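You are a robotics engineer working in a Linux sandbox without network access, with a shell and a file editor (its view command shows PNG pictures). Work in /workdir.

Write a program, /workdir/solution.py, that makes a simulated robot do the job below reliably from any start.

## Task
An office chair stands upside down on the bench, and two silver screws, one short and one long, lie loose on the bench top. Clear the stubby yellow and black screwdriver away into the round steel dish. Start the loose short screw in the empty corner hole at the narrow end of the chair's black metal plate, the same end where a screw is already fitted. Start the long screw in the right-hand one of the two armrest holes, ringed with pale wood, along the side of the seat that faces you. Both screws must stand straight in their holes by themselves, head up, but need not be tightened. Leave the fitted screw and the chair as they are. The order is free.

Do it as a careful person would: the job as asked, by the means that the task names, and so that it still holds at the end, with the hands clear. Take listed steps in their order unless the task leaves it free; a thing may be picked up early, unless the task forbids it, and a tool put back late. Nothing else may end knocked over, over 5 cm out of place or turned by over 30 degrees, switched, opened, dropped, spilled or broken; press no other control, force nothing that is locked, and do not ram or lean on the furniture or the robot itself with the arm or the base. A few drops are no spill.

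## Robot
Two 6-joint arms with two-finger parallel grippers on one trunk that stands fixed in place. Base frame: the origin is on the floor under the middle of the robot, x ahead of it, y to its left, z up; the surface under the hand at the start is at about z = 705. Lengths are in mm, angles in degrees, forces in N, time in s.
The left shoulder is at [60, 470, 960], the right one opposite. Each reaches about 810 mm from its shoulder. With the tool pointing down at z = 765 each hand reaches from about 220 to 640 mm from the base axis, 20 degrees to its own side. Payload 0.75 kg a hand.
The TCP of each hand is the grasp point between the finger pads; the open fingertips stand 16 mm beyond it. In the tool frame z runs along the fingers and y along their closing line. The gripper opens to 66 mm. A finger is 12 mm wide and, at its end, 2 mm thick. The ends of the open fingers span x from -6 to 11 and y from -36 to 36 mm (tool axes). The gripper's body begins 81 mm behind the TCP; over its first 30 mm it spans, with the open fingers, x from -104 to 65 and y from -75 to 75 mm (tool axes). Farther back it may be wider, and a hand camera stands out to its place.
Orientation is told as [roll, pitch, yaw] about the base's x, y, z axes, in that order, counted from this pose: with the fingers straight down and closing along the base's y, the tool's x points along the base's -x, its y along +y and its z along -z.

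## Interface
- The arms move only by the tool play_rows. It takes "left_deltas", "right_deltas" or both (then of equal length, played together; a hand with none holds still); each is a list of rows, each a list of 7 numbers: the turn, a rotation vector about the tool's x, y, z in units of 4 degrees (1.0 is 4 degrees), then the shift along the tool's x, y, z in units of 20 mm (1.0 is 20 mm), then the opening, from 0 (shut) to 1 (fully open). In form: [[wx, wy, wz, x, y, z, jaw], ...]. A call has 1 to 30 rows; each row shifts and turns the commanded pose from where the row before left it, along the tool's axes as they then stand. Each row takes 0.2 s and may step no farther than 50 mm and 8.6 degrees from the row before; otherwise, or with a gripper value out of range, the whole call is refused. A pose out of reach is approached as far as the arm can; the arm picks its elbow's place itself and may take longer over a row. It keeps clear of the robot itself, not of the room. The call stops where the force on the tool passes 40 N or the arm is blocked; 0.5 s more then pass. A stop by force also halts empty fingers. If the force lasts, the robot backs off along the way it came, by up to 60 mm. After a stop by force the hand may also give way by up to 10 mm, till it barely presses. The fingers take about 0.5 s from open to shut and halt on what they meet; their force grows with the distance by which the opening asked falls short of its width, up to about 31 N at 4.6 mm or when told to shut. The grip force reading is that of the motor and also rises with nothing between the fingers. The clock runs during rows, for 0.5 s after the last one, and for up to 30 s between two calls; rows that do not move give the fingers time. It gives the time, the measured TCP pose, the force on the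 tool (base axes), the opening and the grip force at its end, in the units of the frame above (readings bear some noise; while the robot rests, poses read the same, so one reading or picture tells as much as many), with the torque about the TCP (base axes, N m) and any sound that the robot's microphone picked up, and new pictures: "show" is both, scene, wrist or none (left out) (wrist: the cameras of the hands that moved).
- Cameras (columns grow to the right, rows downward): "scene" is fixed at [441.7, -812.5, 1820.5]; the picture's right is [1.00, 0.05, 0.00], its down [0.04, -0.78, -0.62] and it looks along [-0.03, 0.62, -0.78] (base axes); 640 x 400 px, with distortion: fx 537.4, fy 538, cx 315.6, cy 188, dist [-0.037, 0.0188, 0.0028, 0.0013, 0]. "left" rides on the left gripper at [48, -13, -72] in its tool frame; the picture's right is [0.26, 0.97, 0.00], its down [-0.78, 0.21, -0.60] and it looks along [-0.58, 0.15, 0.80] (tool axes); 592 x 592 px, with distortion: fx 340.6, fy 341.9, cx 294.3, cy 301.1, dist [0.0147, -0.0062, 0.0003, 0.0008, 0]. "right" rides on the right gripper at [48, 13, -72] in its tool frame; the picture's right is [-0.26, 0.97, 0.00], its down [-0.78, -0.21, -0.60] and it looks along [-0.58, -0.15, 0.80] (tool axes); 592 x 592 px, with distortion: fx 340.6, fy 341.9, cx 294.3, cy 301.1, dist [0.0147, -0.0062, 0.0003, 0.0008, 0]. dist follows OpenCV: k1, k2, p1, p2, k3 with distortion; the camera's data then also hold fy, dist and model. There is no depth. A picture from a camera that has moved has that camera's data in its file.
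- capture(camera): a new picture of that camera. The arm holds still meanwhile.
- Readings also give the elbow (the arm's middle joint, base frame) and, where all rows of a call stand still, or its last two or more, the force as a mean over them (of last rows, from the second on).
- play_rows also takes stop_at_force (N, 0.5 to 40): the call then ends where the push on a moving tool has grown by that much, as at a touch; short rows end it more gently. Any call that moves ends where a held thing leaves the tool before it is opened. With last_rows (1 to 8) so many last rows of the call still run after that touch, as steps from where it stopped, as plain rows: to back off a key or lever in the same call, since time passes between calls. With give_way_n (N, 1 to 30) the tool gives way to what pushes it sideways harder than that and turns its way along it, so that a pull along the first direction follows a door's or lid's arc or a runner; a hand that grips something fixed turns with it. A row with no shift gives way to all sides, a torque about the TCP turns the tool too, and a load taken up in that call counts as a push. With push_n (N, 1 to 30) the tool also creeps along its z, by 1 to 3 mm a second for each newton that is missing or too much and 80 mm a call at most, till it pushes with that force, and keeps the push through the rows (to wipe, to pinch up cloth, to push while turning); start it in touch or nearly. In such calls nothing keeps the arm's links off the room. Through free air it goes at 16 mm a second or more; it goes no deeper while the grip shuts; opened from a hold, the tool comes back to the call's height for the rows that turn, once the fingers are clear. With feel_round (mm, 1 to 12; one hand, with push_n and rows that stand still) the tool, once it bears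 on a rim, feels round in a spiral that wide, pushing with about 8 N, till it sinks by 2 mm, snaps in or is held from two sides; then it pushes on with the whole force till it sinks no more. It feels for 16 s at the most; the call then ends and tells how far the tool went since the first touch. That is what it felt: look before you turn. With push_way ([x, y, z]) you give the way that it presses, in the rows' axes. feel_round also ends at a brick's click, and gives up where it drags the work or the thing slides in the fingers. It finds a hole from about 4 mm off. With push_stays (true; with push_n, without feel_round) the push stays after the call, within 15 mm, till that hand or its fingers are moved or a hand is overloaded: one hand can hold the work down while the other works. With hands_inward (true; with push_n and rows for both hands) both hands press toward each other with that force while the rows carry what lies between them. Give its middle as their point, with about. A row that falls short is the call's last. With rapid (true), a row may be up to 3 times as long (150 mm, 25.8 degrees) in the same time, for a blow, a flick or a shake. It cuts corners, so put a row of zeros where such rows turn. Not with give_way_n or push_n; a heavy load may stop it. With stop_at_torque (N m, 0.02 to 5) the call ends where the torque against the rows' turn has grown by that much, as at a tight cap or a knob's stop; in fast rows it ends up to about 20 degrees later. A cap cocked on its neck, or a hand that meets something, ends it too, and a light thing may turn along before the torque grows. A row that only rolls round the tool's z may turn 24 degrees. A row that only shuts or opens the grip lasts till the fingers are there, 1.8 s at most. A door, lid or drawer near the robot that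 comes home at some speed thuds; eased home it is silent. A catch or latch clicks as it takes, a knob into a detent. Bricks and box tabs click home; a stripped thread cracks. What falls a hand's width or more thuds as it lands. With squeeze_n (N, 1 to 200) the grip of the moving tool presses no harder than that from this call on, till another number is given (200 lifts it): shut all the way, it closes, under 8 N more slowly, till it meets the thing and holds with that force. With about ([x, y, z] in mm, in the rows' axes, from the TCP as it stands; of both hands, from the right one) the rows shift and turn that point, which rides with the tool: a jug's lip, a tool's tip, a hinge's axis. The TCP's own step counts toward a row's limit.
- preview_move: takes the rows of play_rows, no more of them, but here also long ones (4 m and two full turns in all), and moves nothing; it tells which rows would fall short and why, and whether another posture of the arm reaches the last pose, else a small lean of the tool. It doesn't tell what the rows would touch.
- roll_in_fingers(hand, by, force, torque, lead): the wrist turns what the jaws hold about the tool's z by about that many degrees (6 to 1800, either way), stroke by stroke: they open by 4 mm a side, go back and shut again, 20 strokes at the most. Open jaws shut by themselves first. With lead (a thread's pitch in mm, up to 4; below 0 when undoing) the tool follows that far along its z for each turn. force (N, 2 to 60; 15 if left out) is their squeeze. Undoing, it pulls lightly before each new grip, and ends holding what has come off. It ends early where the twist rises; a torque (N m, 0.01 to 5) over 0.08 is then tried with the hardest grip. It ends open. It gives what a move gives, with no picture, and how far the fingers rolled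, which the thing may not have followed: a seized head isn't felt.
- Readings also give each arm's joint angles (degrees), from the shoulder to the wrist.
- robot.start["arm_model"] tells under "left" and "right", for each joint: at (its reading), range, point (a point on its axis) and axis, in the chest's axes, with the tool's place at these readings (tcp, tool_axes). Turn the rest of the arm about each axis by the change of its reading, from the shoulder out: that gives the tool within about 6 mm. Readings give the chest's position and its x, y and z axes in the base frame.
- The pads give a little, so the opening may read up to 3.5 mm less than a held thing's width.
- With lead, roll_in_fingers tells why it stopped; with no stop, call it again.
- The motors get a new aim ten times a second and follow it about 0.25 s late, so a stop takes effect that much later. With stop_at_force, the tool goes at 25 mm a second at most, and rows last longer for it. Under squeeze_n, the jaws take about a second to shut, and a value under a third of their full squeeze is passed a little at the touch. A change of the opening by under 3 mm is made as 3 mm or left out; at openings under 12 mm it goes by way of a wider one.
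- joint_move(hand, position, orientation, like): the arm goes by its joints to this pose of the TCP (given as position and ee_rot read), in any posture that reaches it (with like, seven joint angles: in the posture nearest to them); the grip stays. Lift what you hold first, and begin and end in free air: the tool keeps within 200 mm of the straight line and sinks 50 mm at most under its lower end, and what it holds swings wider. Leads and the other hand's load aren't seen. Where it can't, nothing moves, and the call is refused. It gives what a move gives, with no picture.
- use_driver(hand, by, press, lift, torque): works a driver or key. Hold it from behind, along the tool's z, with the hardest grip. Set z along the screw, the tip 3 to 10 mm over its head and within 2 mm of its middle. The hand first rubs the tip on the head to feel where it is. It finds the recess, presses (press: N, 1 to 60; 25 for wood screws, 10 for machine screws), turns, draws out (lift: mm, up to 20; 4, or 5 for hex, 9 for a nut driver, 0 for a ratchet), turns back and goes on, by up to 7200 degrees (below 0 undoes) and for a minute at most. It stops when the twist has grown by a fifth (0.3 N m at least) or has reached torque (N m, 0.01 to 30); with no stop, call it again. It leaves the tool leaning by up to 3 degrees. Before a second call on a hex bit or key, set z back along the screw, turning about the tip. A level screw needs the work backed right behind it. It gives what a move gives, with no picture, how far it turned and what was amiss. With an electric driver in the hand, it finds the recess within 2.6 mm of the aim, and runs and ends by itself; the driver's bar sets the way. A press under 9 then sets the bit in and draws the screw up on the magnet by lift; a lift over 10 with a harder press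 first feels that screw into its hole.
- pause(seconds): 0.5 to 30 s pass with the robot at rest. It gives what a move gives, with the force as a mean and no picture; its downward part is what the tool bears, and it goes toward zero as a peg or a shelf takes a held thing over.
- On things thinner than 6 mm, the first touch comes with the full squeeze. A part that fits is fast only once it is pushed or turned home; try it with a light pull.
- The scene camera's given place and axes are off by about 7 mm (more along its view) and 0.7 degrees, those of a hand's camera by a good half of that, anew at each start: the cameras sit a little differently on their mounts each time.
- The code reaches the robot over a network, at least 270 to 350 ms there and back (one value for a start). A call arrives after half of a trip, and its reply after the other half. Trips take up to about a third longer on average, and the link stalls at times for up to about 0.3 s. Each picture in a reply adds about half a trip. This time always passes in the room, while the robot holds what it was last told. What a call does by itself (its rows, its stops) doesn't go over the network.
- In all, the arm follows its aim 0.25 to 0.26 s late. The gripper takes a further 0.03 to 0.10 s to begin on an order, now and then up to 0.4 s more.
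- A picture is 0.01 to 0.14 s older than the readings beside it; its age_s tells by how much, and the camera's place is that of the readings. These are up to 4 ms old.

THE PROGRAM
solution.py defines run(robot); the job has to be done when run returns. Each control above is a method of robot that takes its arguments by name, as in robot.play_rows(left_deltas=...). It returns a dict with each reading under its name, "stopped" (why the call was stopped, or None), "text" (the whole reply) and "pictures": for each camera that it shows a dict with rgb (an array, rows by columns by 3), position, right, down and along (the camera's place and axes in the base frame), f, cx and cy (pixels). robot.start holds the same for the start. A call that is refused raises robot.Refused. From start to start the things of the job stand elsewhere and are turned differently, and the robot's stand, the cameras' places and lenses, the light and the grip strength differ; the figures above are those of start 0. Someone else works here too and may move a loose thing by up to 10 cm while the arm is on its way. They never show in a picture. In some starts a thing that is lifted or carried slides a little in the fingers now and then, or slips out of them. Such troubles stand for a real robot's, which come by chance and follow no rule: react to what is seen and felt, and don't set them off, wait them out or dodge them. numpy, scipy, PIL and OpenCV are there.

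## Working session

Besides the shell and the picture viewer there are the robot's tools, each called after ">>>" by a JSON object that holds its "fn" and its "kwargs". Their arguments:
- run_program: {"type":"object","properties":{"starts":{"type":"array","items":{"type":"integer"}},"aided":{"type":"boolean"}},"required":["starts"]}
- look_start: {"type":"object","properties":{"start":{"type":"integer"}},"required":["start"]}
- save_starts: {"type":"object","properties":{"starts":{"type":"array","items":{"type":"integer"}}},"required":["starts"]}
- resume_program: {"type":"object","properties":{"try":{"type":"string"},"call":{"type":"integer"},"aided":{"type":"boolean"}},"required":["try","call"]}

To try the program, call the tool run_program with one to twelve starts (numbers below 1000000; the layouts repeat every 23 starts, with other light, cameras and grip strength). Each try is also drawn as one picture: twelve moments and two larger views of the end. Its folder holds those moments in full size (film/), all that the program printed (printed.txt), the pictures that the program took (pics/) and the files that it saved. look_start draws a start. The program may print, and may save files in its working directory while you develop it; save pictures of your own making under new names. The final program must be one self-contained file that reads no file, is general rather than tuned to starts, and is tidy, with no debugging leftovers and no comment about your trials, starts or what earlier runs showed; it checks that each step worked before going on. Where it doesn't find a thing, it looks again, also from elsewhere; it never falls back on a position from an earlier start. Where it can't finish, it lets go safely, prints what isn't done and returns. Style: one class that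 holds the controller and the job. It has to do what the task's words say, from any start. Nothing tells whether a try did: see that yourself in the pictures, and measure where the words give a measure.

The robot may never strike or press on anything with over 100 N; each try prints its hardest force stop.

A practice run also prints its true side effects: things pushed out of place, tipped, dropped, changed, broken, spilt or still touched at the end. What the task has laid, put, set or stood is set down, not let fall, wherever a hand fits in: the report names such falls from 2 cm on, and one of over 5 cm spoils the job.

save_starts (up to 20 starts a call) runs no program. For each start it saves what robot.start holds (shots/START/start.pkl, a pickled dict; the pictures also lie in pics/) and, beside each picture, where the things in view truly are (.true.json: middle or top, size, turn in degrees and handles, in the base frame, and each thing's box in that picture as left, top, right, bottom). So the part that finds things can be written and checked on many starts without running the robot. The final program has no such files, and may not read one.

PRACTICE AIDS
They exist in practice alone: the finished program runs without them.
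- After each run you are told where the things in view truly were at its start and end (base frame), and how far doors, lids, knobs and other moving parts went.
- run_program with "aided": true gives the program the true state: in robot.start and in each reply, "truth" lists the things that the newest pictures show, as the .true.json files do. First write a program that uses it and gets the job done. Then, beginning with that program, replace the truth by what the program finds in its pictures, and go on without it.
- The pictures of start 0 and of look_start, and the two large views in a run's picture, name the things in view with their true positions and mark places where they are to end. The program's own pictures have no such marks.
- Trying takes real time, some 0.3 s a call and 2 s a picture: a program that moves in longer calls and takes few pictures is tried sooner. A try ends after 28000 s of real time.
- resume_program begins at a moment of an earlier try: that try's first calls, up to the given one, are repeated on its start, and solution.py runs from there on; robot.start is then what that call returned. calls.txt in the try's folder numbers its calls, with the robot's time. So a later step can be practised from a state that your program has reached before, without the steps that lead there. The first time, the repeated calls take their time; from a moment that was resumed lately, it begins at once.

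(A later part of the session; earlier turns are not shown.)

View /workdir/m_scene.png

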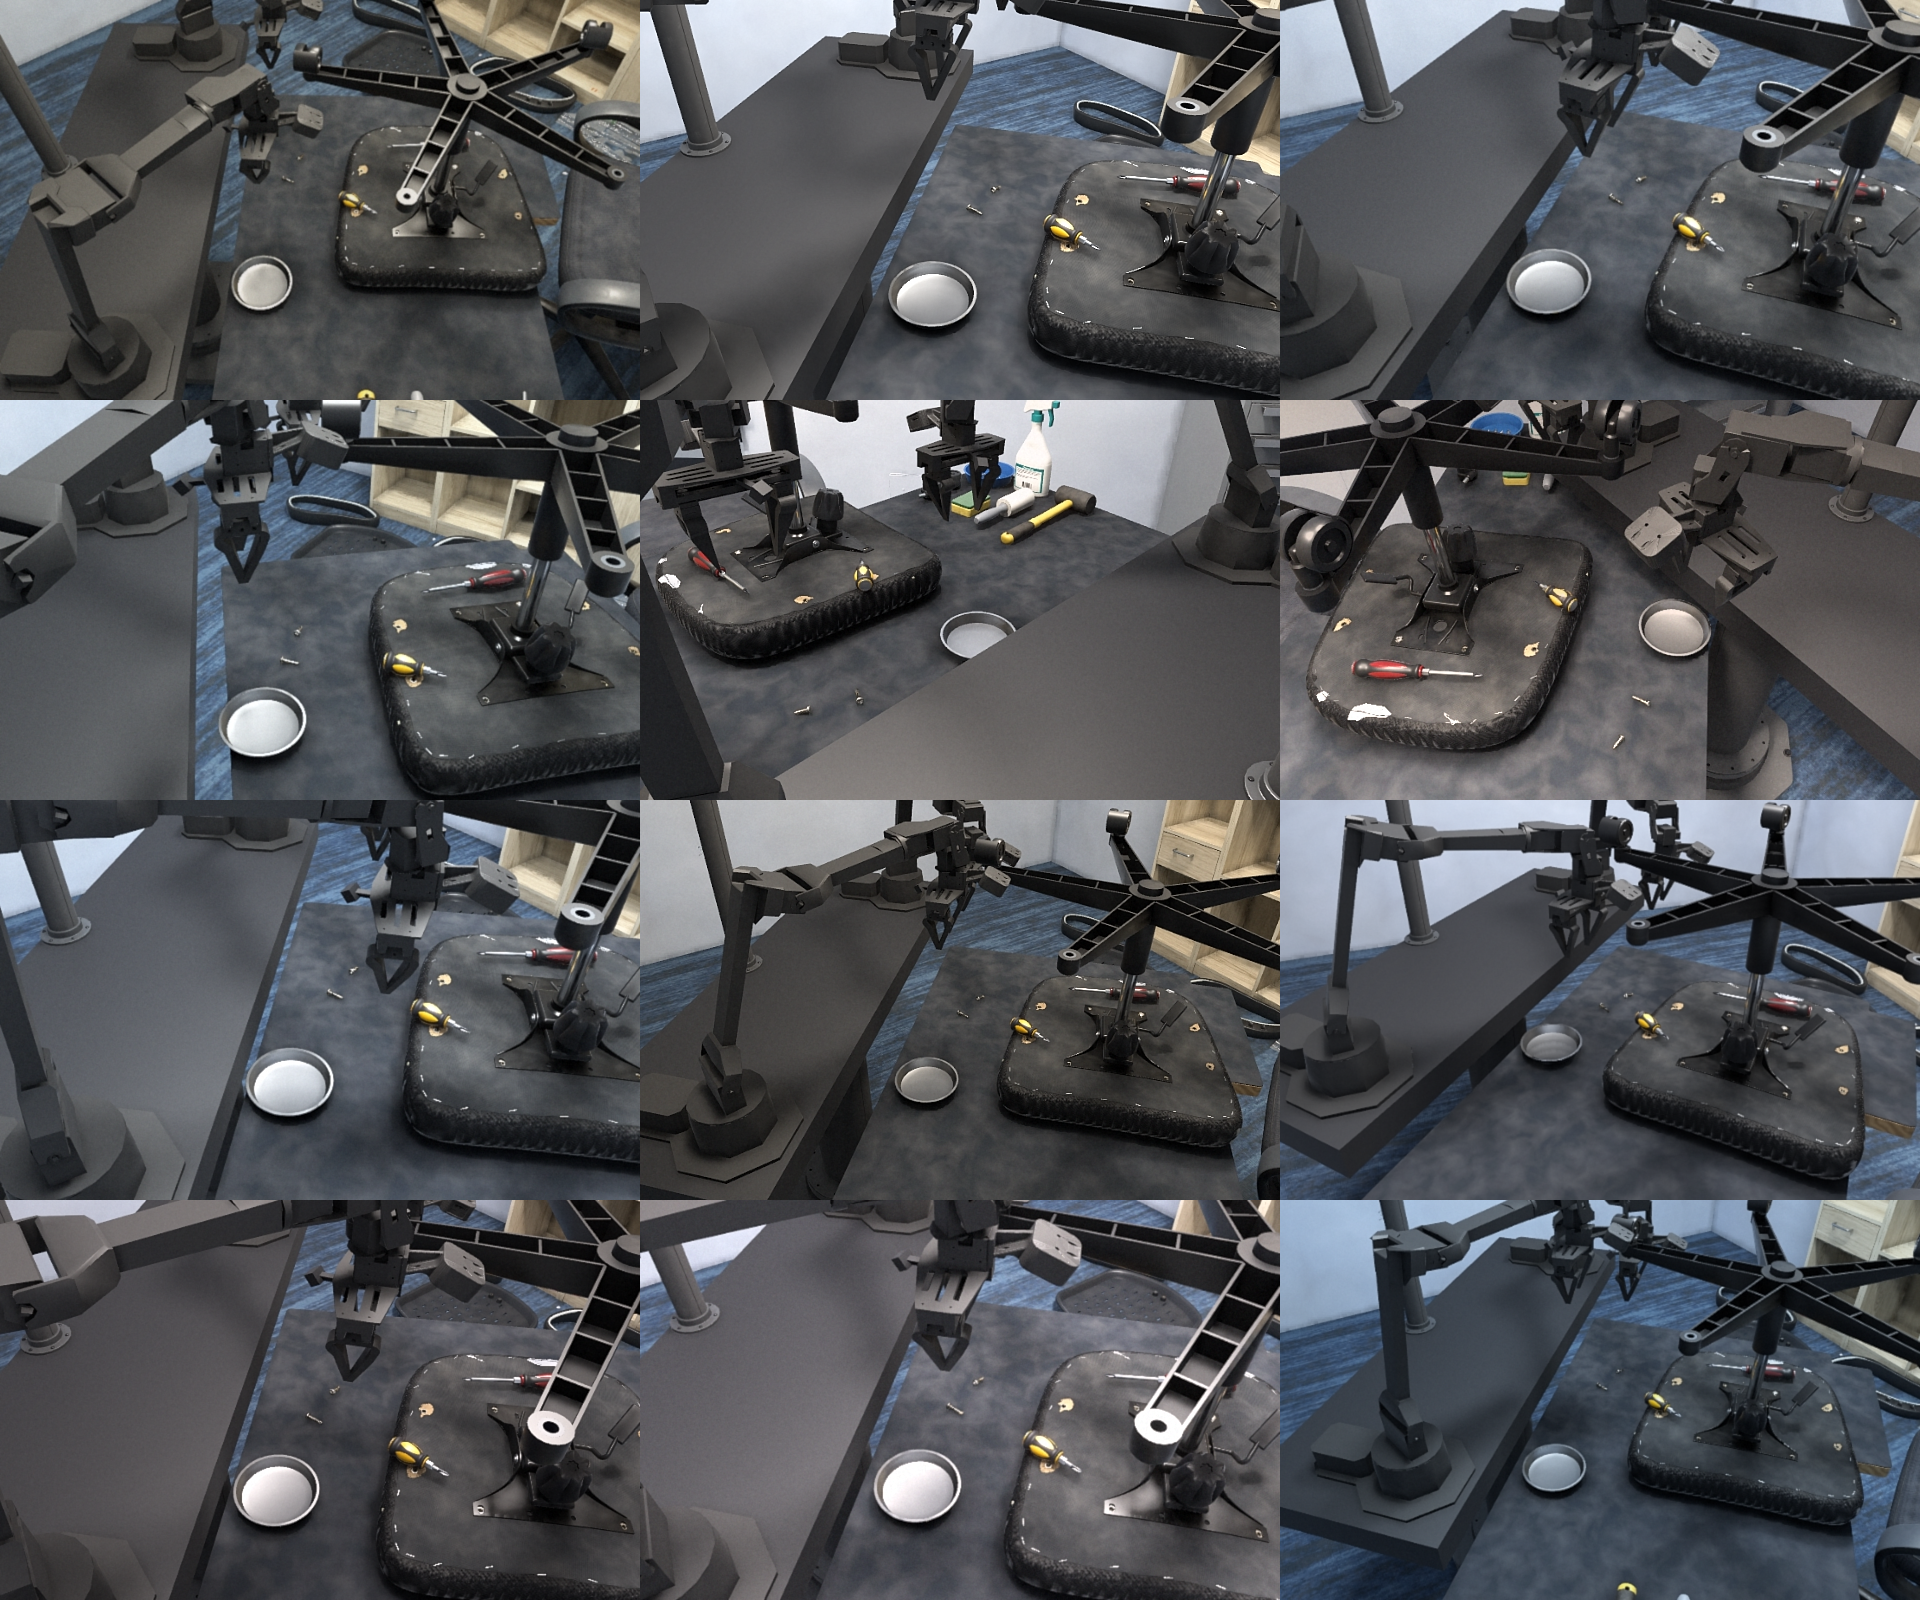

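View /workdir/m_left.png

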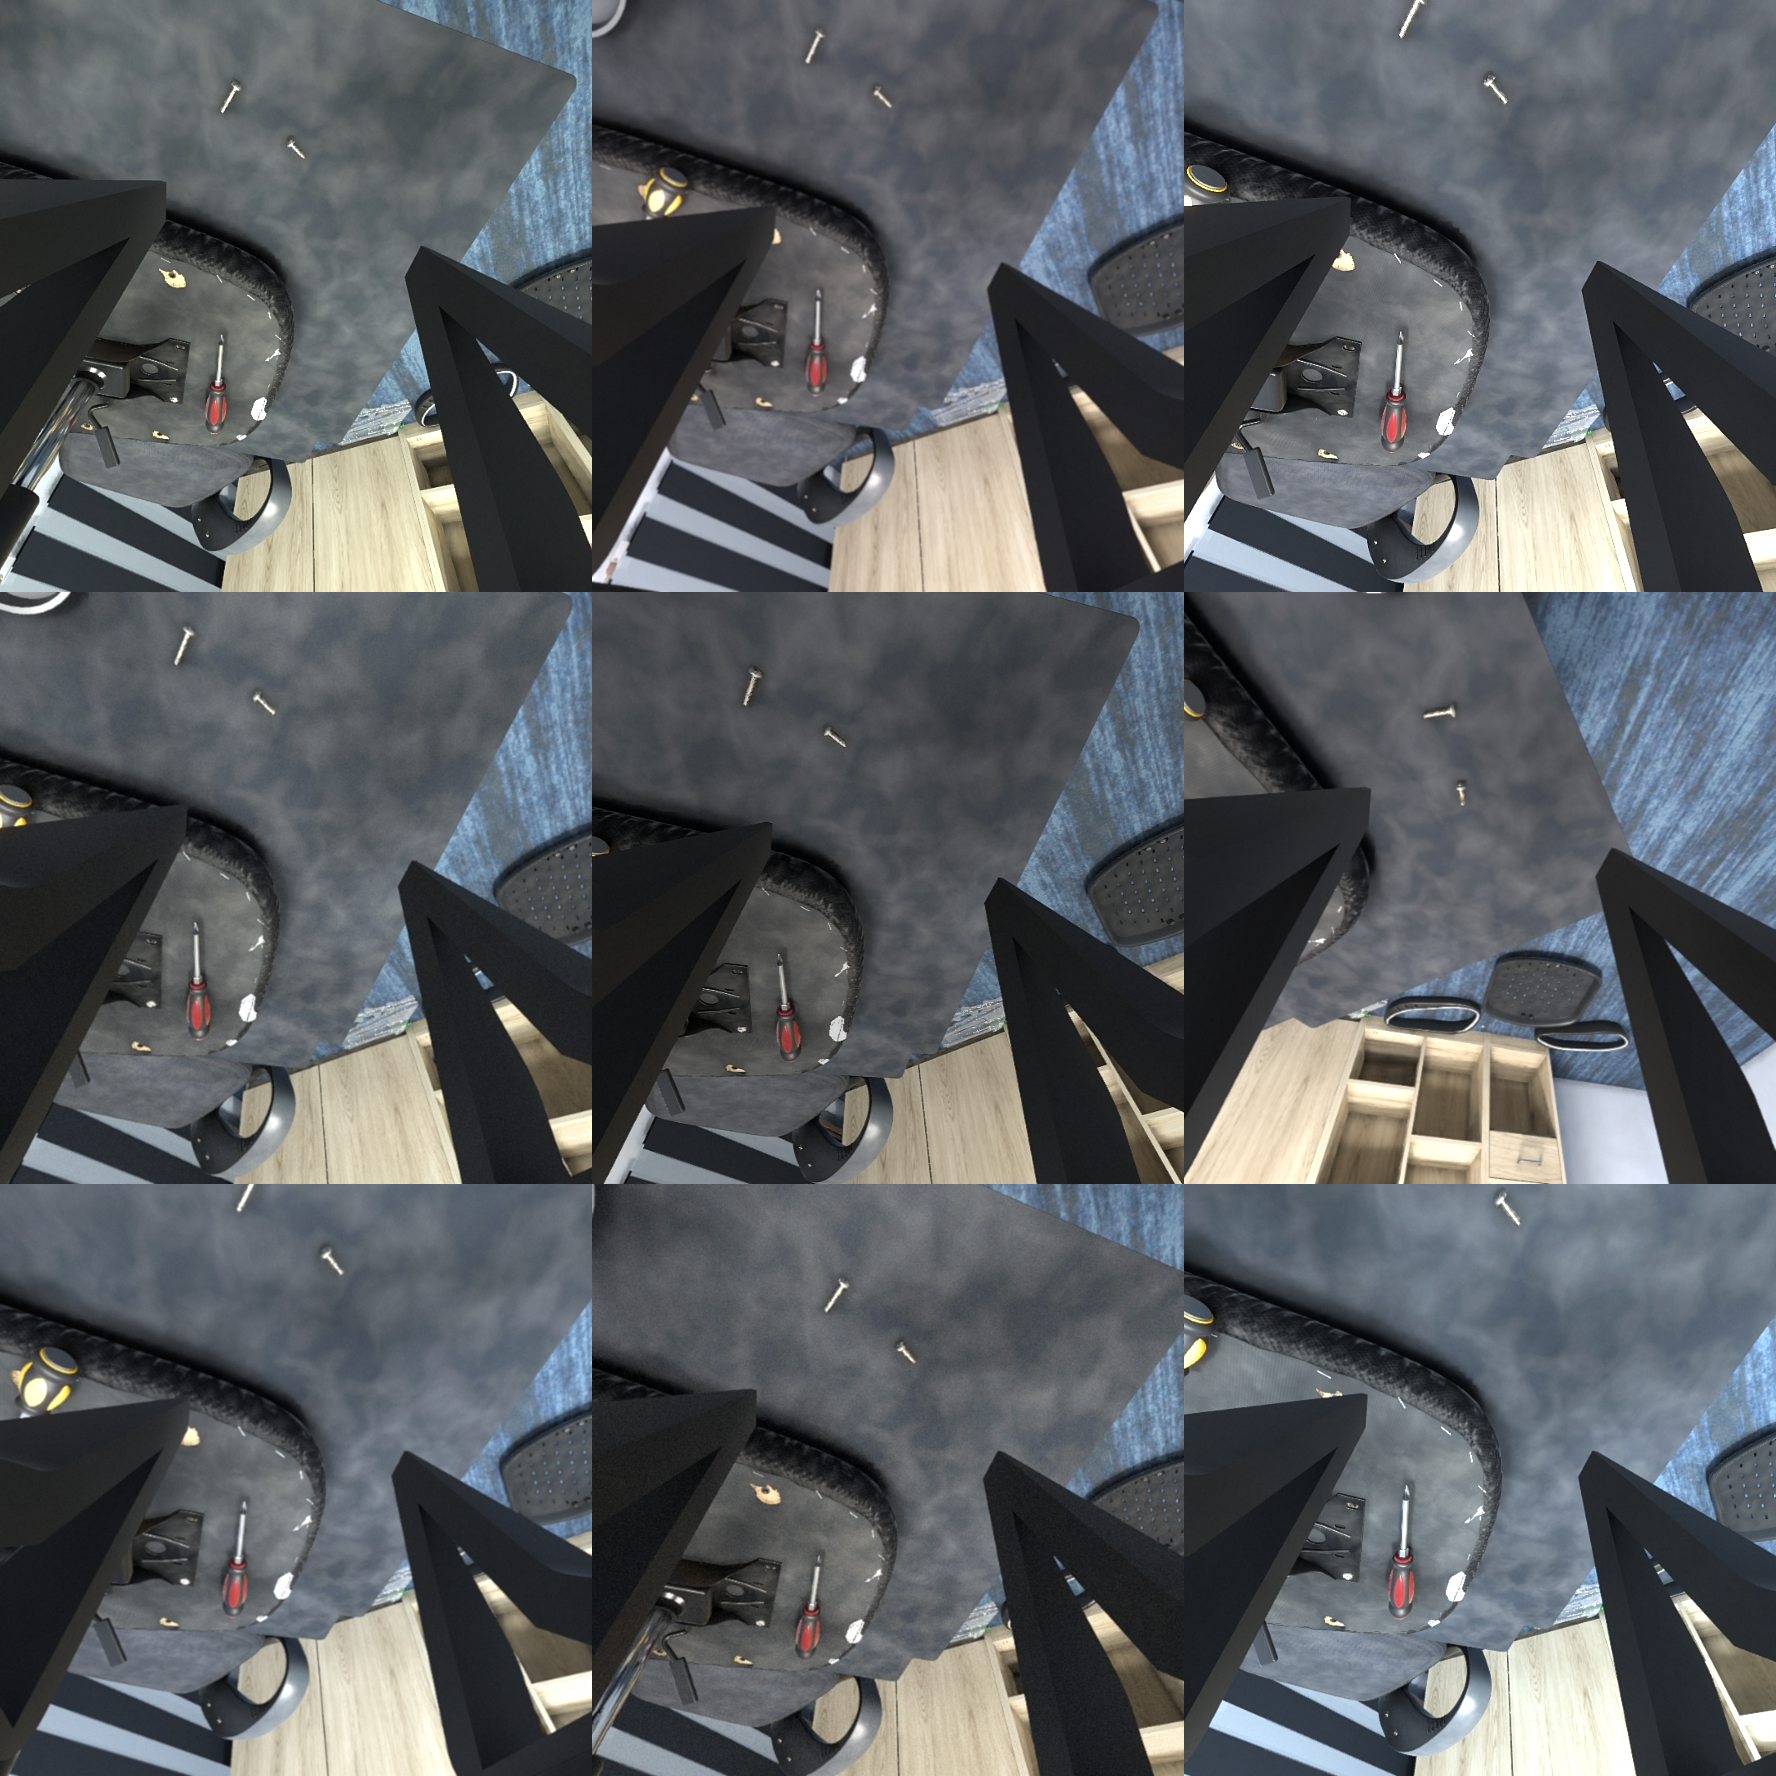

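View /workdir/m_right.png

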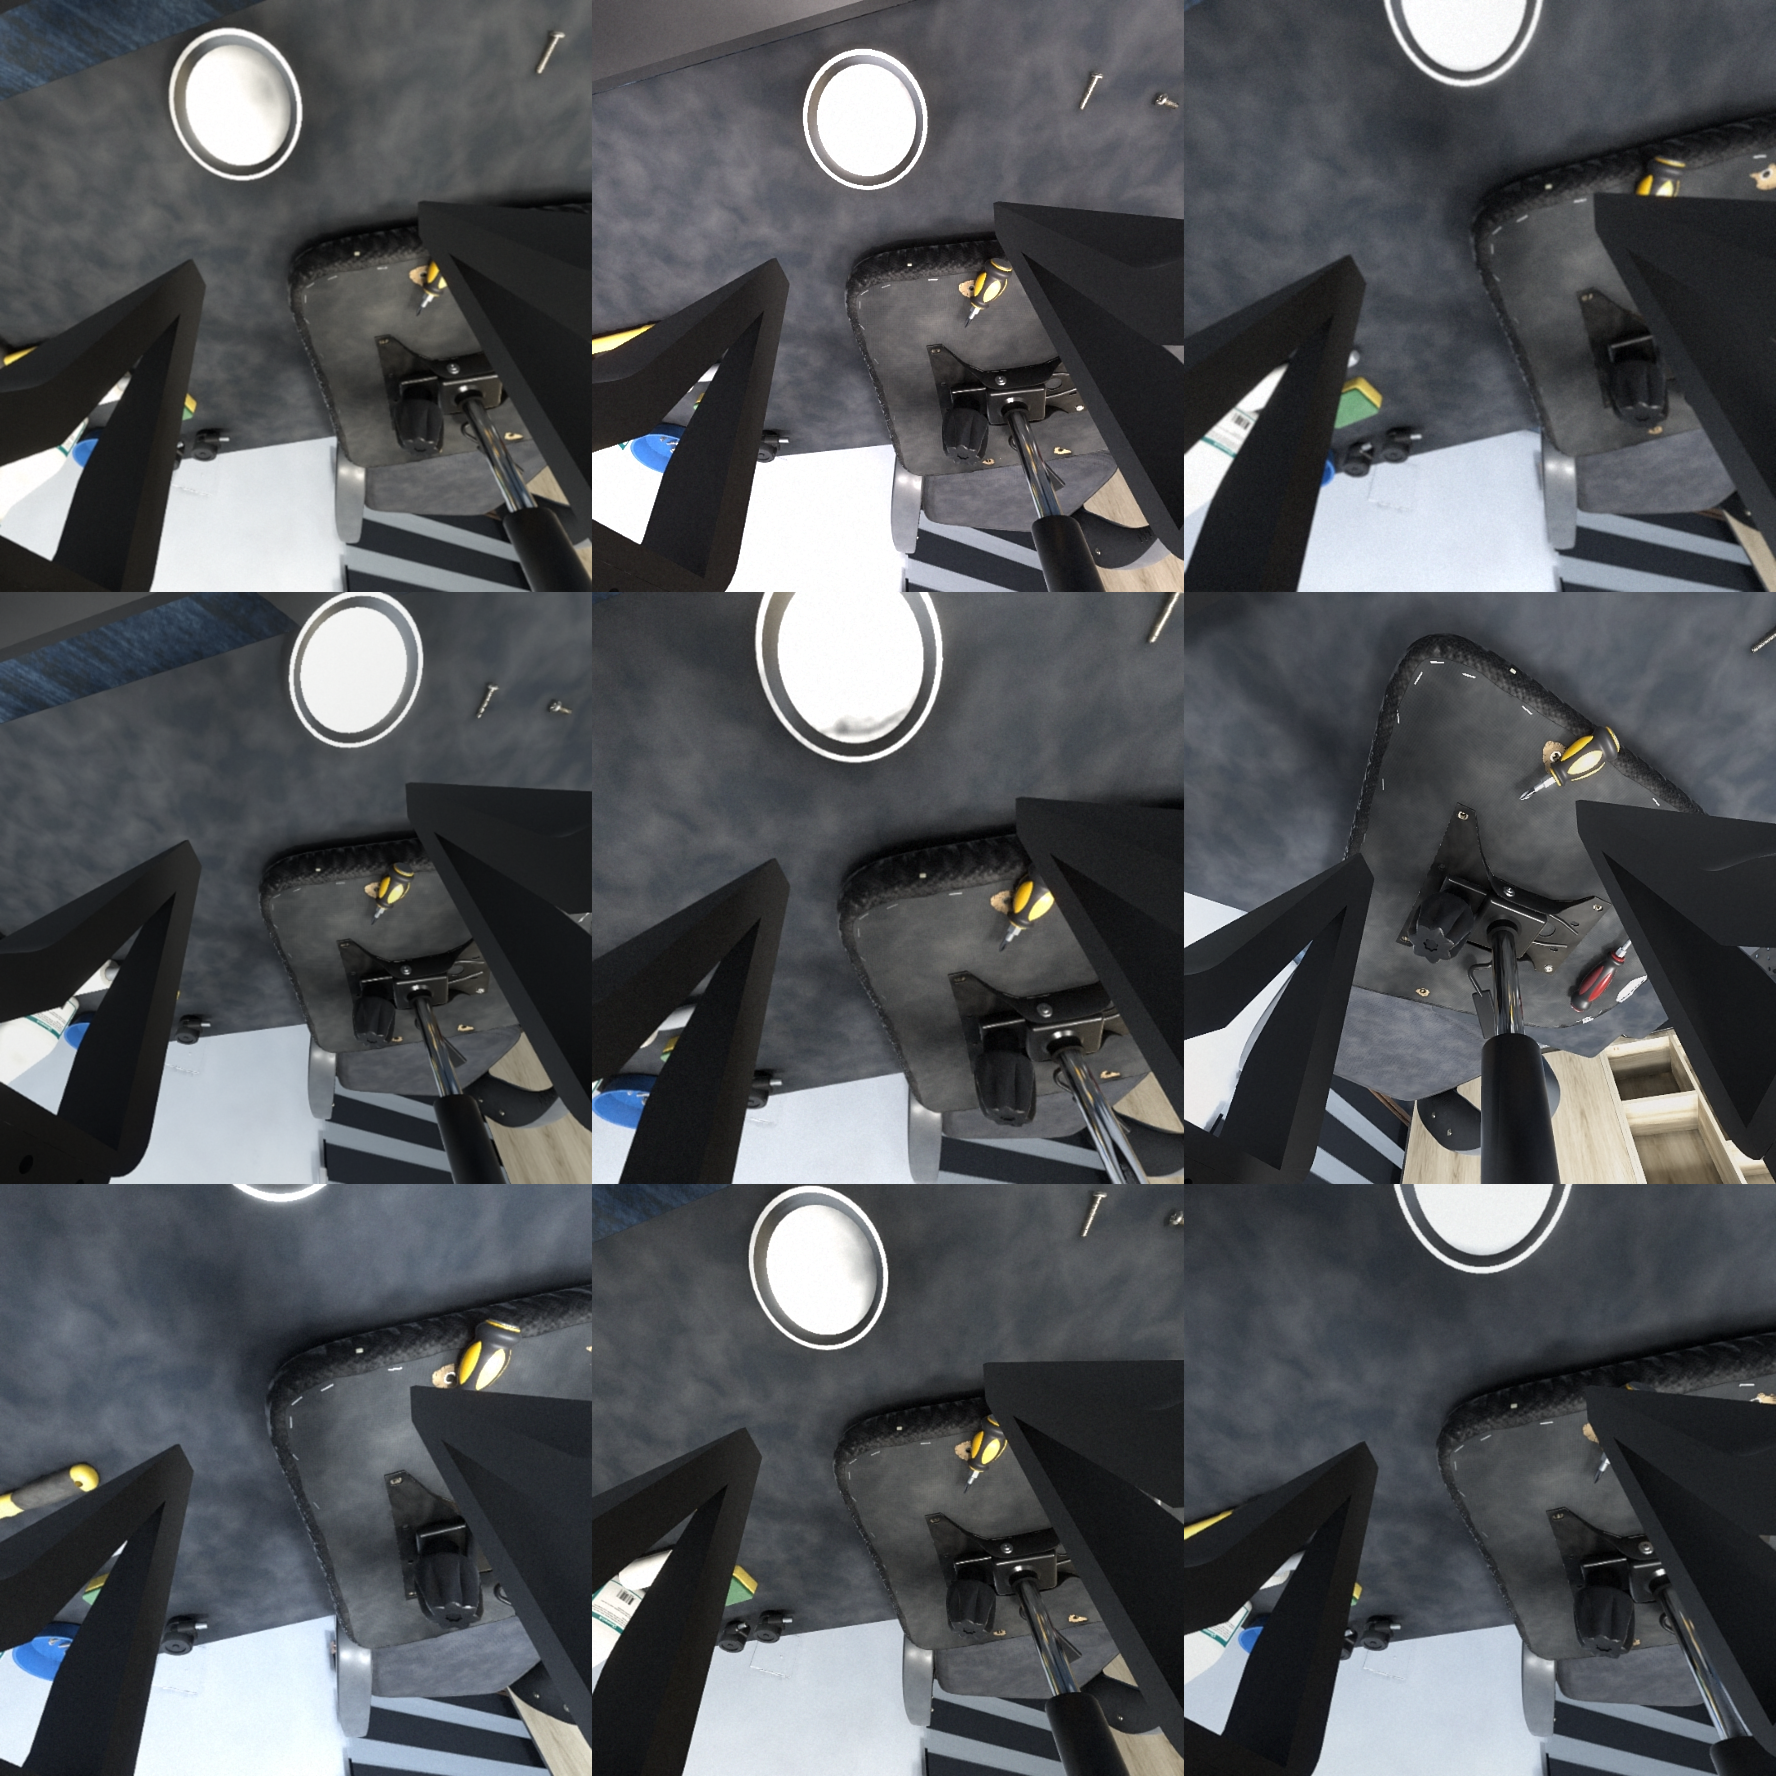

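```bash
mkdir -p /workdir/dev; cd /workdir; cat > lib.py <<'E'
import numpy as np, cv2, pickle
from scipy.spatial.transform import Rotation as Rot
R0=np.diag([-1.,1.,-1.])
def unit(v):
    v=np.asarray(v,float); return v/np.linalg.norm(v)
def rv(v): return Rot.from_rotvec(np.radians(v)).as_matrix()
def logr(R): return np.degrees(Rot.from_matrix(R).as_rotvec())
def from_rpy(a): return Rot.from_euler('xyz',a,degrees=True).as_matrix()@R0
def to_rpy(R): return Rot.from_matrix(R@R0).as_euler('xyz',degrees=True)
def toolR(az,tilt,flip=False):
    "fingers lean by tilt toward azimuth az; camera under (flip False) or on top"
    R=rv([0,0,az])@rv([0,-tilt,0])@R0
    return R@rv([0,0,180]) if flip else R
class Arm:
    def __init__(s,start,hand):
        m=start['arm_model'][hand]; s.m=m; s.hand=hand
        s.c=np.array(start['chest position']); s.A=np.array(start['chest axes']).T
        s.at=np.array(m['at']); s.pt=np.array(m['point'])@s.A.T+s.c; s.ax=np.array(m['axis'])@s.A.T
        s.tcp=s.A@np.array(m['tcp'])+s.c; s.R=s.A@np.array(m['tool_axes']).T
    def fk(s,q):
        R=np.eye(3); t=np.zeros(3); pts=[]
        for i in range(7):
            pts.append(R@s.pt[i]+t)
            if i==2: continue
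            r=rv(unit(s.ax[i])*(q[i]-s.at[i]))
            t=t+R@(s.pt[i]-r@s.pt[i]); R=R@r
        return R@s.tcp+t,R@s.R,np.array(pts)
class Ctl:
    def __init__(s,robot):
        s.r=robot; s.last=robot.start; s.cmd={}; s.jaw={}; s.n=0
        for h in ('left','right'):
            s.cmd[h]=s.pose(h); s.jaw[h]=min(1,s.last[h+'_width']/66)
    def pose(s,h): return np.array(s.last[h+'_position'],float),from_rpy(s.last[h+'_ee_rot'])
    def rows(s,h,p,R,jaw=None,step=30,turn=7):
        p0,Ra=s.cmd[h]; p=np.asarray(p,float)
        w=logr(Ra.T@R); n=max(1,int(np.ceil(max(np.linalg.norm(p-p0)/step,np.linalg.norm(w)/turn))))
        if jaw is not None: s.jaw[h]=jaw
        out=[]
        for i in range(n):
            Ri=Ra@rv(w*i/n)
            out.append([float(x) for x in (*(w/n/4),*(Ri.T@(p-p0)/n/20),s.jaw[h])])
        s.cmd[h]=(p,R); return out
    def go(s,h,p,R,jaw=None,step=30,turn=7,hold=0,quiet=False,**kw):
        rows=s.rows(h,p,R,jaw,step,turn)+[[0,0,0,0,0,0,s.jaw[h]]]*hold
        while rows:
            k=dict(kw)
            if len(rows)>30: k.pop('show',None)
            s.last=s.r.play_rows(**{h+'_deltas':rows[:30]},**k); rows=rows[30:]
            if s.last['stopped']: print('STOP',s.last['stopped']); break
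        if not quiet: s.rep(h)
        return s.last
    def rep(s,h):
        p,R=s.pose(h); L=s.last
        print(h[0],'t',L['clock'],'cmd',np.round(s.cmd[h][0],1),'err',np.round(p-s.cmd[h][0],1),np.round(logr(R@s.cmd[h][1].T),1),'F',L[h+'_ft_force'],'w',L[h+'_width'],L[h+'_grasp_force'],'q',L[h+'_joint angles'])
    def snap(s,cam,name):
        r=s.r.capture(camera=cam); pic=r['pictures'][cam]
        d={k:v for k,v in {**s.last,**r}.items() if k!='pictures'}
        pickle.dump((pic,d),open(name+'.pkl','wb')); cv2.imwrite(name+'.png',pic['rgb'][...,::-1])
        return pic,r
def truth(rep,name):
    T=rep['truth']
    return [t for t in T if t['name']==name]
E
cat > solution.py <<'E'
import sys,os
print(os.getcwd(),os.listdir('.'),__file__)
sys.path.insert(0,'/workdir')
from lib import *
def run(robot):
    c=Ctl(robot)
    print(type(robot.start['truth']),str(robot.start['truth'])[:300])
    h='left'
    c.go(h,[335,150,900],toolR(0,0))
    print(c.last['text'])
    print(c.last.keys())
    c.go(h,[335,150,900],toolR(0,0))
    c.go(h,[335,150,900],toolR(0,0),hold=5)
    pic,r=c.snap(h,'a1'); print(r.keys(), r['text'])
    c.go(h,[450,200,870],toolR(-34,0))
    c.go(h,[550,140,850],toolR(-34,15))
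    c.snap(h,'a2')
    c.go(h,[600,105,830],toolR(-34,25))
    c.snap(h,'a3')
    c.go(h,[620,95,825],toolR(-34,35))
    c.snap(h,'a4');c.snap('scene','a4s')
    c.go(h,[560,135,870],toolR(-34,25))
    c.go(h,[560,135,870],toolR(-34,25)@rv([0,0,90]))
    c.go(h,[560,135,870],toolR(-34,25)@rv([0,0,175]))
    c.go(h,[630,88,830],toolR(-34,35)@rv([0,0,175]))
    c.snap(h,'a5');c.snap('scene','a5s')
    c.go(h,[630,88,830],toolR(-34,35)@rv([0,0,175]),jaw=0.1,hold=3)
    c.snap(h,'a6')
E
```

```text
(no output)
```

>>> {"fn": "run_program", "kwargs": {"starts": [0], "aided": true}}

```text
start 0: the program ran to its end; ended at 28 s after 20 calls; force stops 0; side effects: none; picture: runs/003_start0/film.png
truly, at the start (base frame, mm): stubby screwdriver middle [515.0, -56.0, 801.0], turned -17.0 degrees; screw dish middle [298.0, -227.0, 718.0], turned 56.0 degrees; short screw middle [364.0, 169.0, 710.0], turned 0.0 degrees; near left plate hole top [641.0, 80.0, 780.0], turned -102.0 degrees; long screw middle [335.0, 86.0, 710.0], turned -90.0 degrees; near right armrest hole top [510.0, -65.0, 780.0], turned -102.0 degrees; castor middle [399.0, -2.0, 1167.0], turned -102.0 degrees; castor socket middle [567.0, -296.0, 1135.0], turned to 0.0 degrees (shut 0.0, open 360.0); castor middle [645.0, 251.0, 1167.0], turned -102.0 degrees; gas lift middle [700.0, -27.0, 1061.0], slid to -0.0 (shut -100.0, open 0.0); five-star base middle [700.0, -27.0, 1120.0], turned to -0.0 degrees (shut 0.0, open 360.0); tension knob middle [700.0, -101.0, 852.0], turned to 360.0 degrees (shut 0.0, open 1440.0)
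truly, at the end (base frame, mm): stubby screwdriver middle [515.0, -56.0, 801.0], turned -17.0 degrees; screw dish middle [298.0, -227.0, 718.0], turned 56.0 degrees; short screw middle [364.0, 169.0, 710.0], turned 0.0 degrees; near left plate hole top [641.0, 80.0, 780.0], turned -102.0 degrees; long screw middle [335.0, 86.0, 710.0], turned -90.0 degrees; near right armrest hole top [510.0, -65.0, 780.0], turned -102.0 degrees; tilt housing middle [700.0, -34.0, 840.0], turned to -0.0 degrees (shut 0.0, open 12.0); tilt mechanism middle [700.0, -21.0, 803.0], turned -90.0 degrees; red screwdriver middle [694.0, 144.0, 800.0], turned 173.0 degrees; chair seat middle [718.0, -13.0, 745.0], turned -102.0 degrees; height lever middle [797.0, -2.0, 845.0], turned to -0.0 degrees (shut 0.0, open 12.0); tension knob middle [700.0, -101.0, 852.0], turned to 360.0 degrees (shut 0.0, open 1440.0); castor middle [399.0, -2.0, 1167.0], turned -102.0 degrees; gas lift middle [700.0, -27.0, 1061.0], slid to -0.0 (shut -100.0, open 0.0); castor socket middle [567.0, -296.0, 1135.0], turned to 0.0 degrees (shut 0.0, open 360.0); five-star base middle [700.0, -27.0, 1120.0], turned to -0.0 degrees (shut 0.0, open 360.0)
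truly, parts that move: castor socket turns from 0 (shut) to 360 (open) degrees: 0 at the start, 0 to 0 on the way, 0 at the end; gas lift slides from -100 (shut) to 0 (open) mm: -0 at the start, -0 to -0 on the way, -0 at the end; five-star base turns from 0 (shut) to 360 (open) degrees: -0 at the start, -0 to -0 on the way, -0 at the end; tension knob turns from 0 (shut) to 1440 (open) degrees: 360 at the start, 360 to 360 on the way, 360 at the end; tilt housing turns from 0 (shut) to 12 (open) degrees: -0 at the start, -0 to -0 on the way, -0 at the end; height lever turns from 0 (shut) to 12 (open) degrees: -0 at the start, -0 to -0 on the way, -0 at the end
.1, 1228.0]
right_position: [316.1, -160.3, 1057.4]
right_ee_rot: [-0.4, 0.4, 0.1]
right_ft_force: [4.7, 6.5, 6.3]
right_torque: [-0.29, 0.29, 0.05]
right_width: 66.1
right_grasp_force: 0.0
right_joint angles: [50.4, 8.6, 0.0, 79.6, 0.1, 92.3, 50.3]
right_elbow: [125.8, -389.8, 1248.0]
left joints allow a turn about the tool's z of: [220.0, -120.0]
chest position: [0.1, -0.0, 960.1]
chest axes: [[1.0, 0.0, 0.0], [0.0, 1.0, 0.0], [0.0, 0.0, 1.0]]
dict_keys(['stopped', 'text', 'clock', 'left_position', 'left_ee_rot', 'left_ft_force', 'left_torque', 'left_width', 'left_grasp_force', 'left_joint angles', 'left_elbow', 'right_position', 'right_ee_rot', 'right_ft_force', 'right_torque', 'right_width', 'right_grasp_force', 'right_joint angles', 'right_elbow', "left joints allow a turn about the tool's z of", 'chest position', 'chest axes', 'truth', 'pictures'])
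l t 2.9 cmd [335. 150. 900.] err [ 0.3 -1.4  6.1] [-0.5 -0.5 -0.1] F [0.3, -2.1, 5.2] w 66.1 0.0 q [49.4, 17.5, 0.0, 96.6, 0.0, 65.3, 49.3]
l t 5.0 cmd [335. 150. 900.] err [ 0.2 -1.   5.6] [-0.4 -0.4 -0.1] F [-0.2, -0.9, 5.3] w 66.1 0.0 q [49.4, 17.5, 0.0, 96.6, 0.0, 65.3, 49.3]
dict_keys(['stopped', 'text', 'taken', 'truth', 'pictures']) taken
l t 7.7 cmd [450. 200. 870.] err [-1.4 -0.1  3.2] [-0.4  0.1  0.3] F [-13.0, 8.8, 0.0] w 66.1 0.1 q [34.7, 29.1, 0.0, 84.5, 0.4, 66.3, 0.7]
l t 9.3 cmd [550. 140. 850.] err [-4.9  0.4  1.8] [-0.   0.6 -0.2] F [-17.0, 10.7, 1.3] w 66.1 0.0 q [34.0, 43.8, 0.0, 63.7, 0.4, 58.1, -0.3]
l t 11.5 cmd [600. 105. 830.] err [-1.6  0.9  0. ] [-0.   0.6  0.1] F [-16.1, 10.8, 3.5] w 66.1 0.0 q [34.0, 53.9, 0.0, 51.0, 0.3, 50.7, 0.0]
l t 13.2 cmd [620.  95. 825.] err [-1.6 -3.1  2.7] [-0.2  0.4 -0.1] F [5.7, -4.6, 2.6] w 66.1 0.1 q [34.0, 53.7, 0.0, 55.4, 0.6, 36.2, -0.3]
l t 15.9 cmd [560. 135. 870.] err [ -2.5  -0.2 -18.1] [0.6 1.4 0.1] F [17.3, -11.6, -5.4] w 66.1 0.0 q [33.9, 41.1, 0.0, 70.8, 0.3, 44.7, -0.1]
l t 19.3 cmd [560. 135. 870.] err [ -3.9   0.2 -17.3] [0.6 1.8 0.4] F [5.9, -3.7, -4.2] w 66.1 0.0 q [33.9, 40.9, 0.0, 70.9, 0.4, 45.0, -89.8]
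l t 22.7 cmd [560. 135. 870.] err [ -3.3   0.2 -16.2] [0.6 1.6 0.5] F [4.7, -3.2, -3.7] w 66.1 0.0 q [33.9, 40.8, 0.0, 70.9, 0.3, 44.9, -174.8]
l t 24.4 cmd [630.  88. 830.] err [-4.3  0.8  1.2] [ 0.3  0.6 -0. ] F [-19.7, 13.2, 3.2] w 66.1 0.0 q [33.9, 55.6, 0.0, 50.6, 0.3, 39.3, -175.3]
l t 27.7 cmd [630.  88. 830.] err [-2.5 -0.8  1.6] [ 0.   0.4 -0.1] F [-20.9, 13.7, 2.4] w 6.1 0.0 q [33.9, 56.1, 0.0, 49.8, 0.5, 39.3, -175.5]
```

```bash
cd /workdir; ls -R runs/003_start0 | head -60; head -20 runs/003_start0/printed.txt | cut -c1-400; cat runs/003_start0/calls.txt | head -8 | cut -c1-200; ls
```

```text
runs/003_start0:
a1.pkl
a1.png
a2.pkl
a2.png
a3.pkl
a3.png
a4.pkl
a4.png
a4s.pkl
a4s.png
a5.pkl
a5.png
a5s.pkl
a5s.png
a6.pkl
a6.png
calls.txt
film
film.png
pics
printed.txt
solution.py

runs/003_start0/film:
00_0s.png
01_5s.png
02_5s.png
03_12s.png
04_14s.png
05_14s.png
06_19s.png
07_19s.png
08_24s.png
09_25s.png
10_25s.png
11_28s.png

runs/003_start0/pics:
000_left.json
000_left.png
000_right.json
000_right.png
000_scene.json
000_scene.png
005_left.json
005_left.png
008_left.json
008_left.png
011_left.json
011_left.png
013_left.json
013_left.png
014_scene.json
014_scene.png
021_left.json
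021_left.png
022_scene.json
022_scene.png
024_left.json
/workdir/runs/003_start0 ['.link', 'solution.py', 'printed.txt', 'pics'] solution.py
<class 'list'> [{'name': 'stubby screwdriver', 'centre': [515.0, -56.0, 801.0], 'size': [31.0, 31.0, 98.0], 'yaw': -17.0, 'tilt': 90, 'foot_top_z': [785.0, 816.0]}, {'name': 'screw dish', 'centre': [298.0, -227.0, 718.0], 'size': [138.0, 138.0, 26.0], 'yaw': 56.0, 'tilt': 0, 'foot_top_z': [705.0, 731.0]}, {'name':
l t 1.9 cmd [335. 150. 900.] err [ 0.2 -1.5  7.3] [-0.5 -0.5 -0.1] F [1.1, -2.4, 4.9] w 66.1 0.1 q [49.4, 17.4, 0.0, 96.5, 0.0, 65.4, 49.3]
clock: 1.9
left_position: [335.2, 148.5, 907.3]
left_ee_rot: [-0.5, -0.5, -0.1]
left_ft_force: [1.1, -2.4, 4.9]
left_torque: [0.11, 0.22, 0.06]
left_width: 66.1
left_grasp_force: 0.1
left_joint angles: [49.4, 17.4, 0.0, 96.5, 0.0, 65.4, 49.3]
left_elbow: [155.3, 359.1, 1228.0]
right_position: [316.1, -160.3, 1057.4]
right_ee_rot: [-0.4, 0.4, 0.1]
right_ft_force: [4.7, 6.5, 6.3]
right_torque: [-0.29, 0.29, 0.05]
right_width: 66.1
right_grasp_force: 0.0
right_joint angles: [50.4, 8.6, 0.0, 79.6, 0.1, 92.3, 50.3]
right_elbow: [125.8, -389.8, 1248.0]
1 1.9 s play_rows
2 2.9 s play_rows
3 5.0 s play_rows
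4 5.5 s capture
5 7.7 s play_rows
6 9.3 s play_rows
7 9.6 s capture
8 11.5 s play_rows
__pycache__
dev
lib.py
m_left.png
m_right.png
m_scene.png
pics
runs
shots
solution.py
start0
tab.py
```

```bash
cd /workdir; cat > mont.py <<'E'
import sys,cv2,numpy as np
def mont(files,out,cols=3,size=None):
    ims=[cv2.imread(f) if isinstance(f,str) else f for f in files]
    H=max(i.shape[0] for i in ims);W=max(i.shape[1] for i in ims)
    ims=[cv2.copyMakeBorder(i,0,H-i.shape[0],0,W-i.shape[1],cv2.BORDER_CONSTANT) for i in ims]
    while len(ims)%cols: ims.append(ims[0]*0)
    m=np.vstack([np.hstack(ims[i:i+cols]) for i in range(0,len(ims),cols)])
    if size: m=cv2.resize(m,None,fx=size,fy=size,interpolation=cv2.INTER_AREA if size<1 else cv2.INTER_CUBIC)
    cv2.imwrite(out,m)
if __name__=='__main__':
    mont(sys.argv[3:],'/workdir/m.png',int(sys.argv[1]),float(sys.argv[2]))
E
cd runs/003_start0; python3 ../../mont.py 3 1 a1.png a2.png a3.png a4.png a5.png a6.png; python3 -c "
import sys;sys.path.insert(0,'/workdir')
from mont import *
mont(['a4s.png','a5s.png'],'/workdir/m2.png',2)"
```

```text
(no output)
```

View /workdir/m.png

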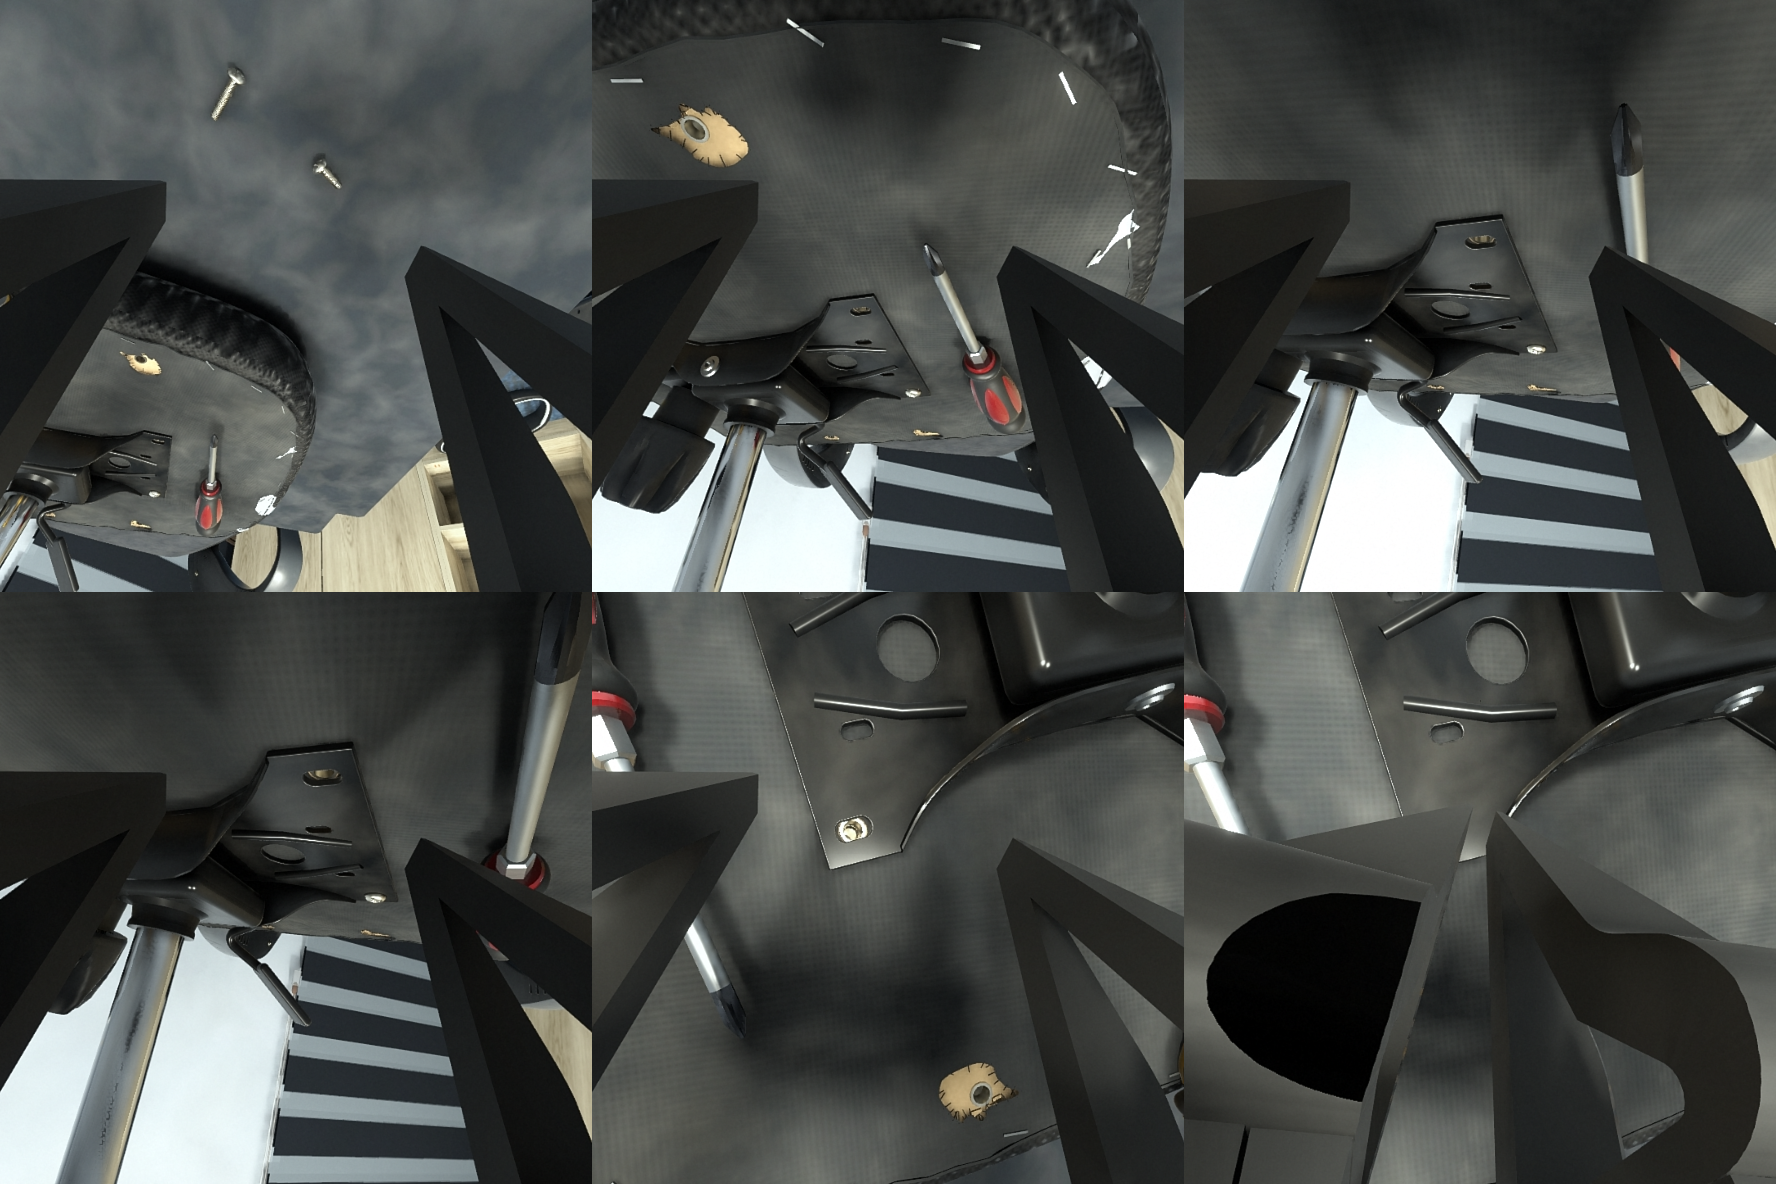

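View /workdir/m2.png

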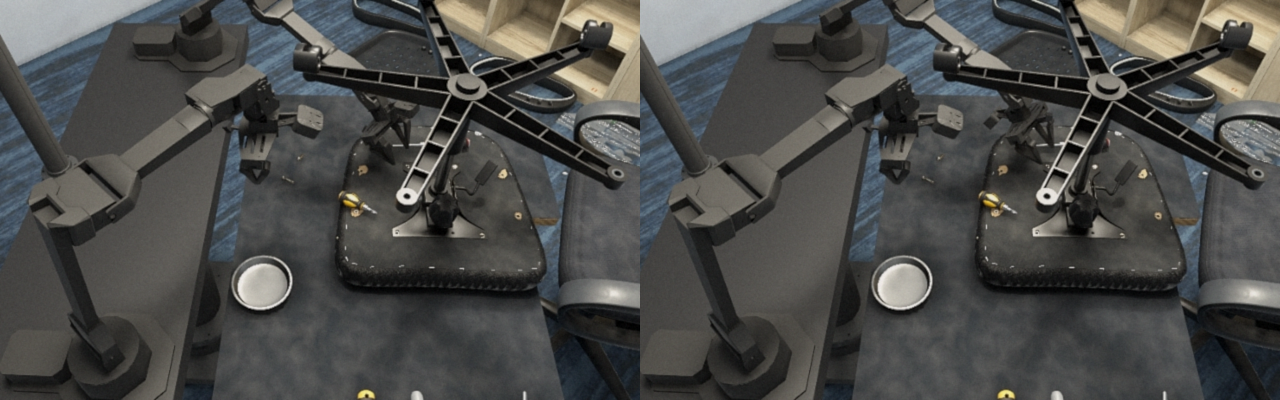

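```bash
cd /workdir; cat >> lib.py <<'E'
def _jac(s,q):
    R=np.eye(3); t=np.zeros(3); P=[];A=[]
    for i in range(7):
        if i==2: continue
        a=unit(s.ax[i]); P.append(R@s.pt[i]+t); A.append(R@a)
        r=rv(a*(q[i]-s.at[i])); t=t+R@(s.pt[i]-r@s.pt[i]); R=R@r
    p=R@s.tcp+t; P=np.array(P);A=np.array(A)
    return p,R@s.R,np.vstack([np.cross(A,p-P).T*np.pi/180,A.T])
Arm.jac=_jac
IDX=[0,1,3,4,5,6]
def _ik(s,p,R,q):
    q=np.array(q,float)
    for _ in range(60):
        p0,Ra,J=s.jac(q); e=np.r_[p-p0,logr(R@Ra.T)]
        if np.abs(e).max()<1e-4: break
        d=np.linalg.solve(J.T@J+1e-4*np.eye(6),J.T@e); d*=min(1,15/np.abs(d).max())
        q[IDX]+=d
    return q
Arm.ik=_ik
E
cat > solution.py <<'E'
import sys,os
sys.path.insert(0,'/workdir')
from lib import *
np.set_printoptions(suppress=True,linewidth=200)
def run(robot):
    c=Ctl(robot); h='left'; A=Arm(robot.start,h); log=[]
    def rec(tag):
        L=c.last; q=np.array(L[h+'_joint angles']); qc=A.ik(*c.cmd[h],q); qm=A.ik(*c.pose(h),q)
        p,R,J=A.jac(qm); Jm=J.copy(); Jm[:3]*=180/np.pi/1000
        tau=Jm.T@np.r_[L[h+'_ft_force'],L[h+'_torque']]
        log.append((tag,L['clock'],qc,qm,q,tau))
        print(tag,L['clock'],'e',np.round((qm-qc)[IDX],2),'tau',np.round(tau,2),'dp',np.round(c.pose(h)[0]-c.cmd[h][0],1),'ikdiff',np.round(np.abs(qm-q).max(),2))
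    c.go(h,[335,180,900],toolR(0,0),quiet=True);rec('a')
    c.go(h,[450,200,880],toolR(-34,10),quiet=True);rec('b')
    c.go(h,[560,135,860],toolR(-34,40),quiet=True);rec('c')
    q=A.ik(*c.cmd[h],c.last[h+'_joint angles']); print(q)
    for j in IDX:
        for d in [.5,.5,.5,.5,1,-.5,-.5,-.5,-.5,-.5,-.5,-1,-1,2]:
            q[j]+=d*(-1 if j in(1,3) else 1)
            p,R,_=A.fk(q); c.go(h,p,R,quiet=True); rec(f'j{j} {d:+.1f}')
    for i in range(4):
        c.last=robot.pause(seconds=3); rec('pause')
    pickle.dump(log,open('log.pkl','wb'))
E
```

```text
(no output)
```

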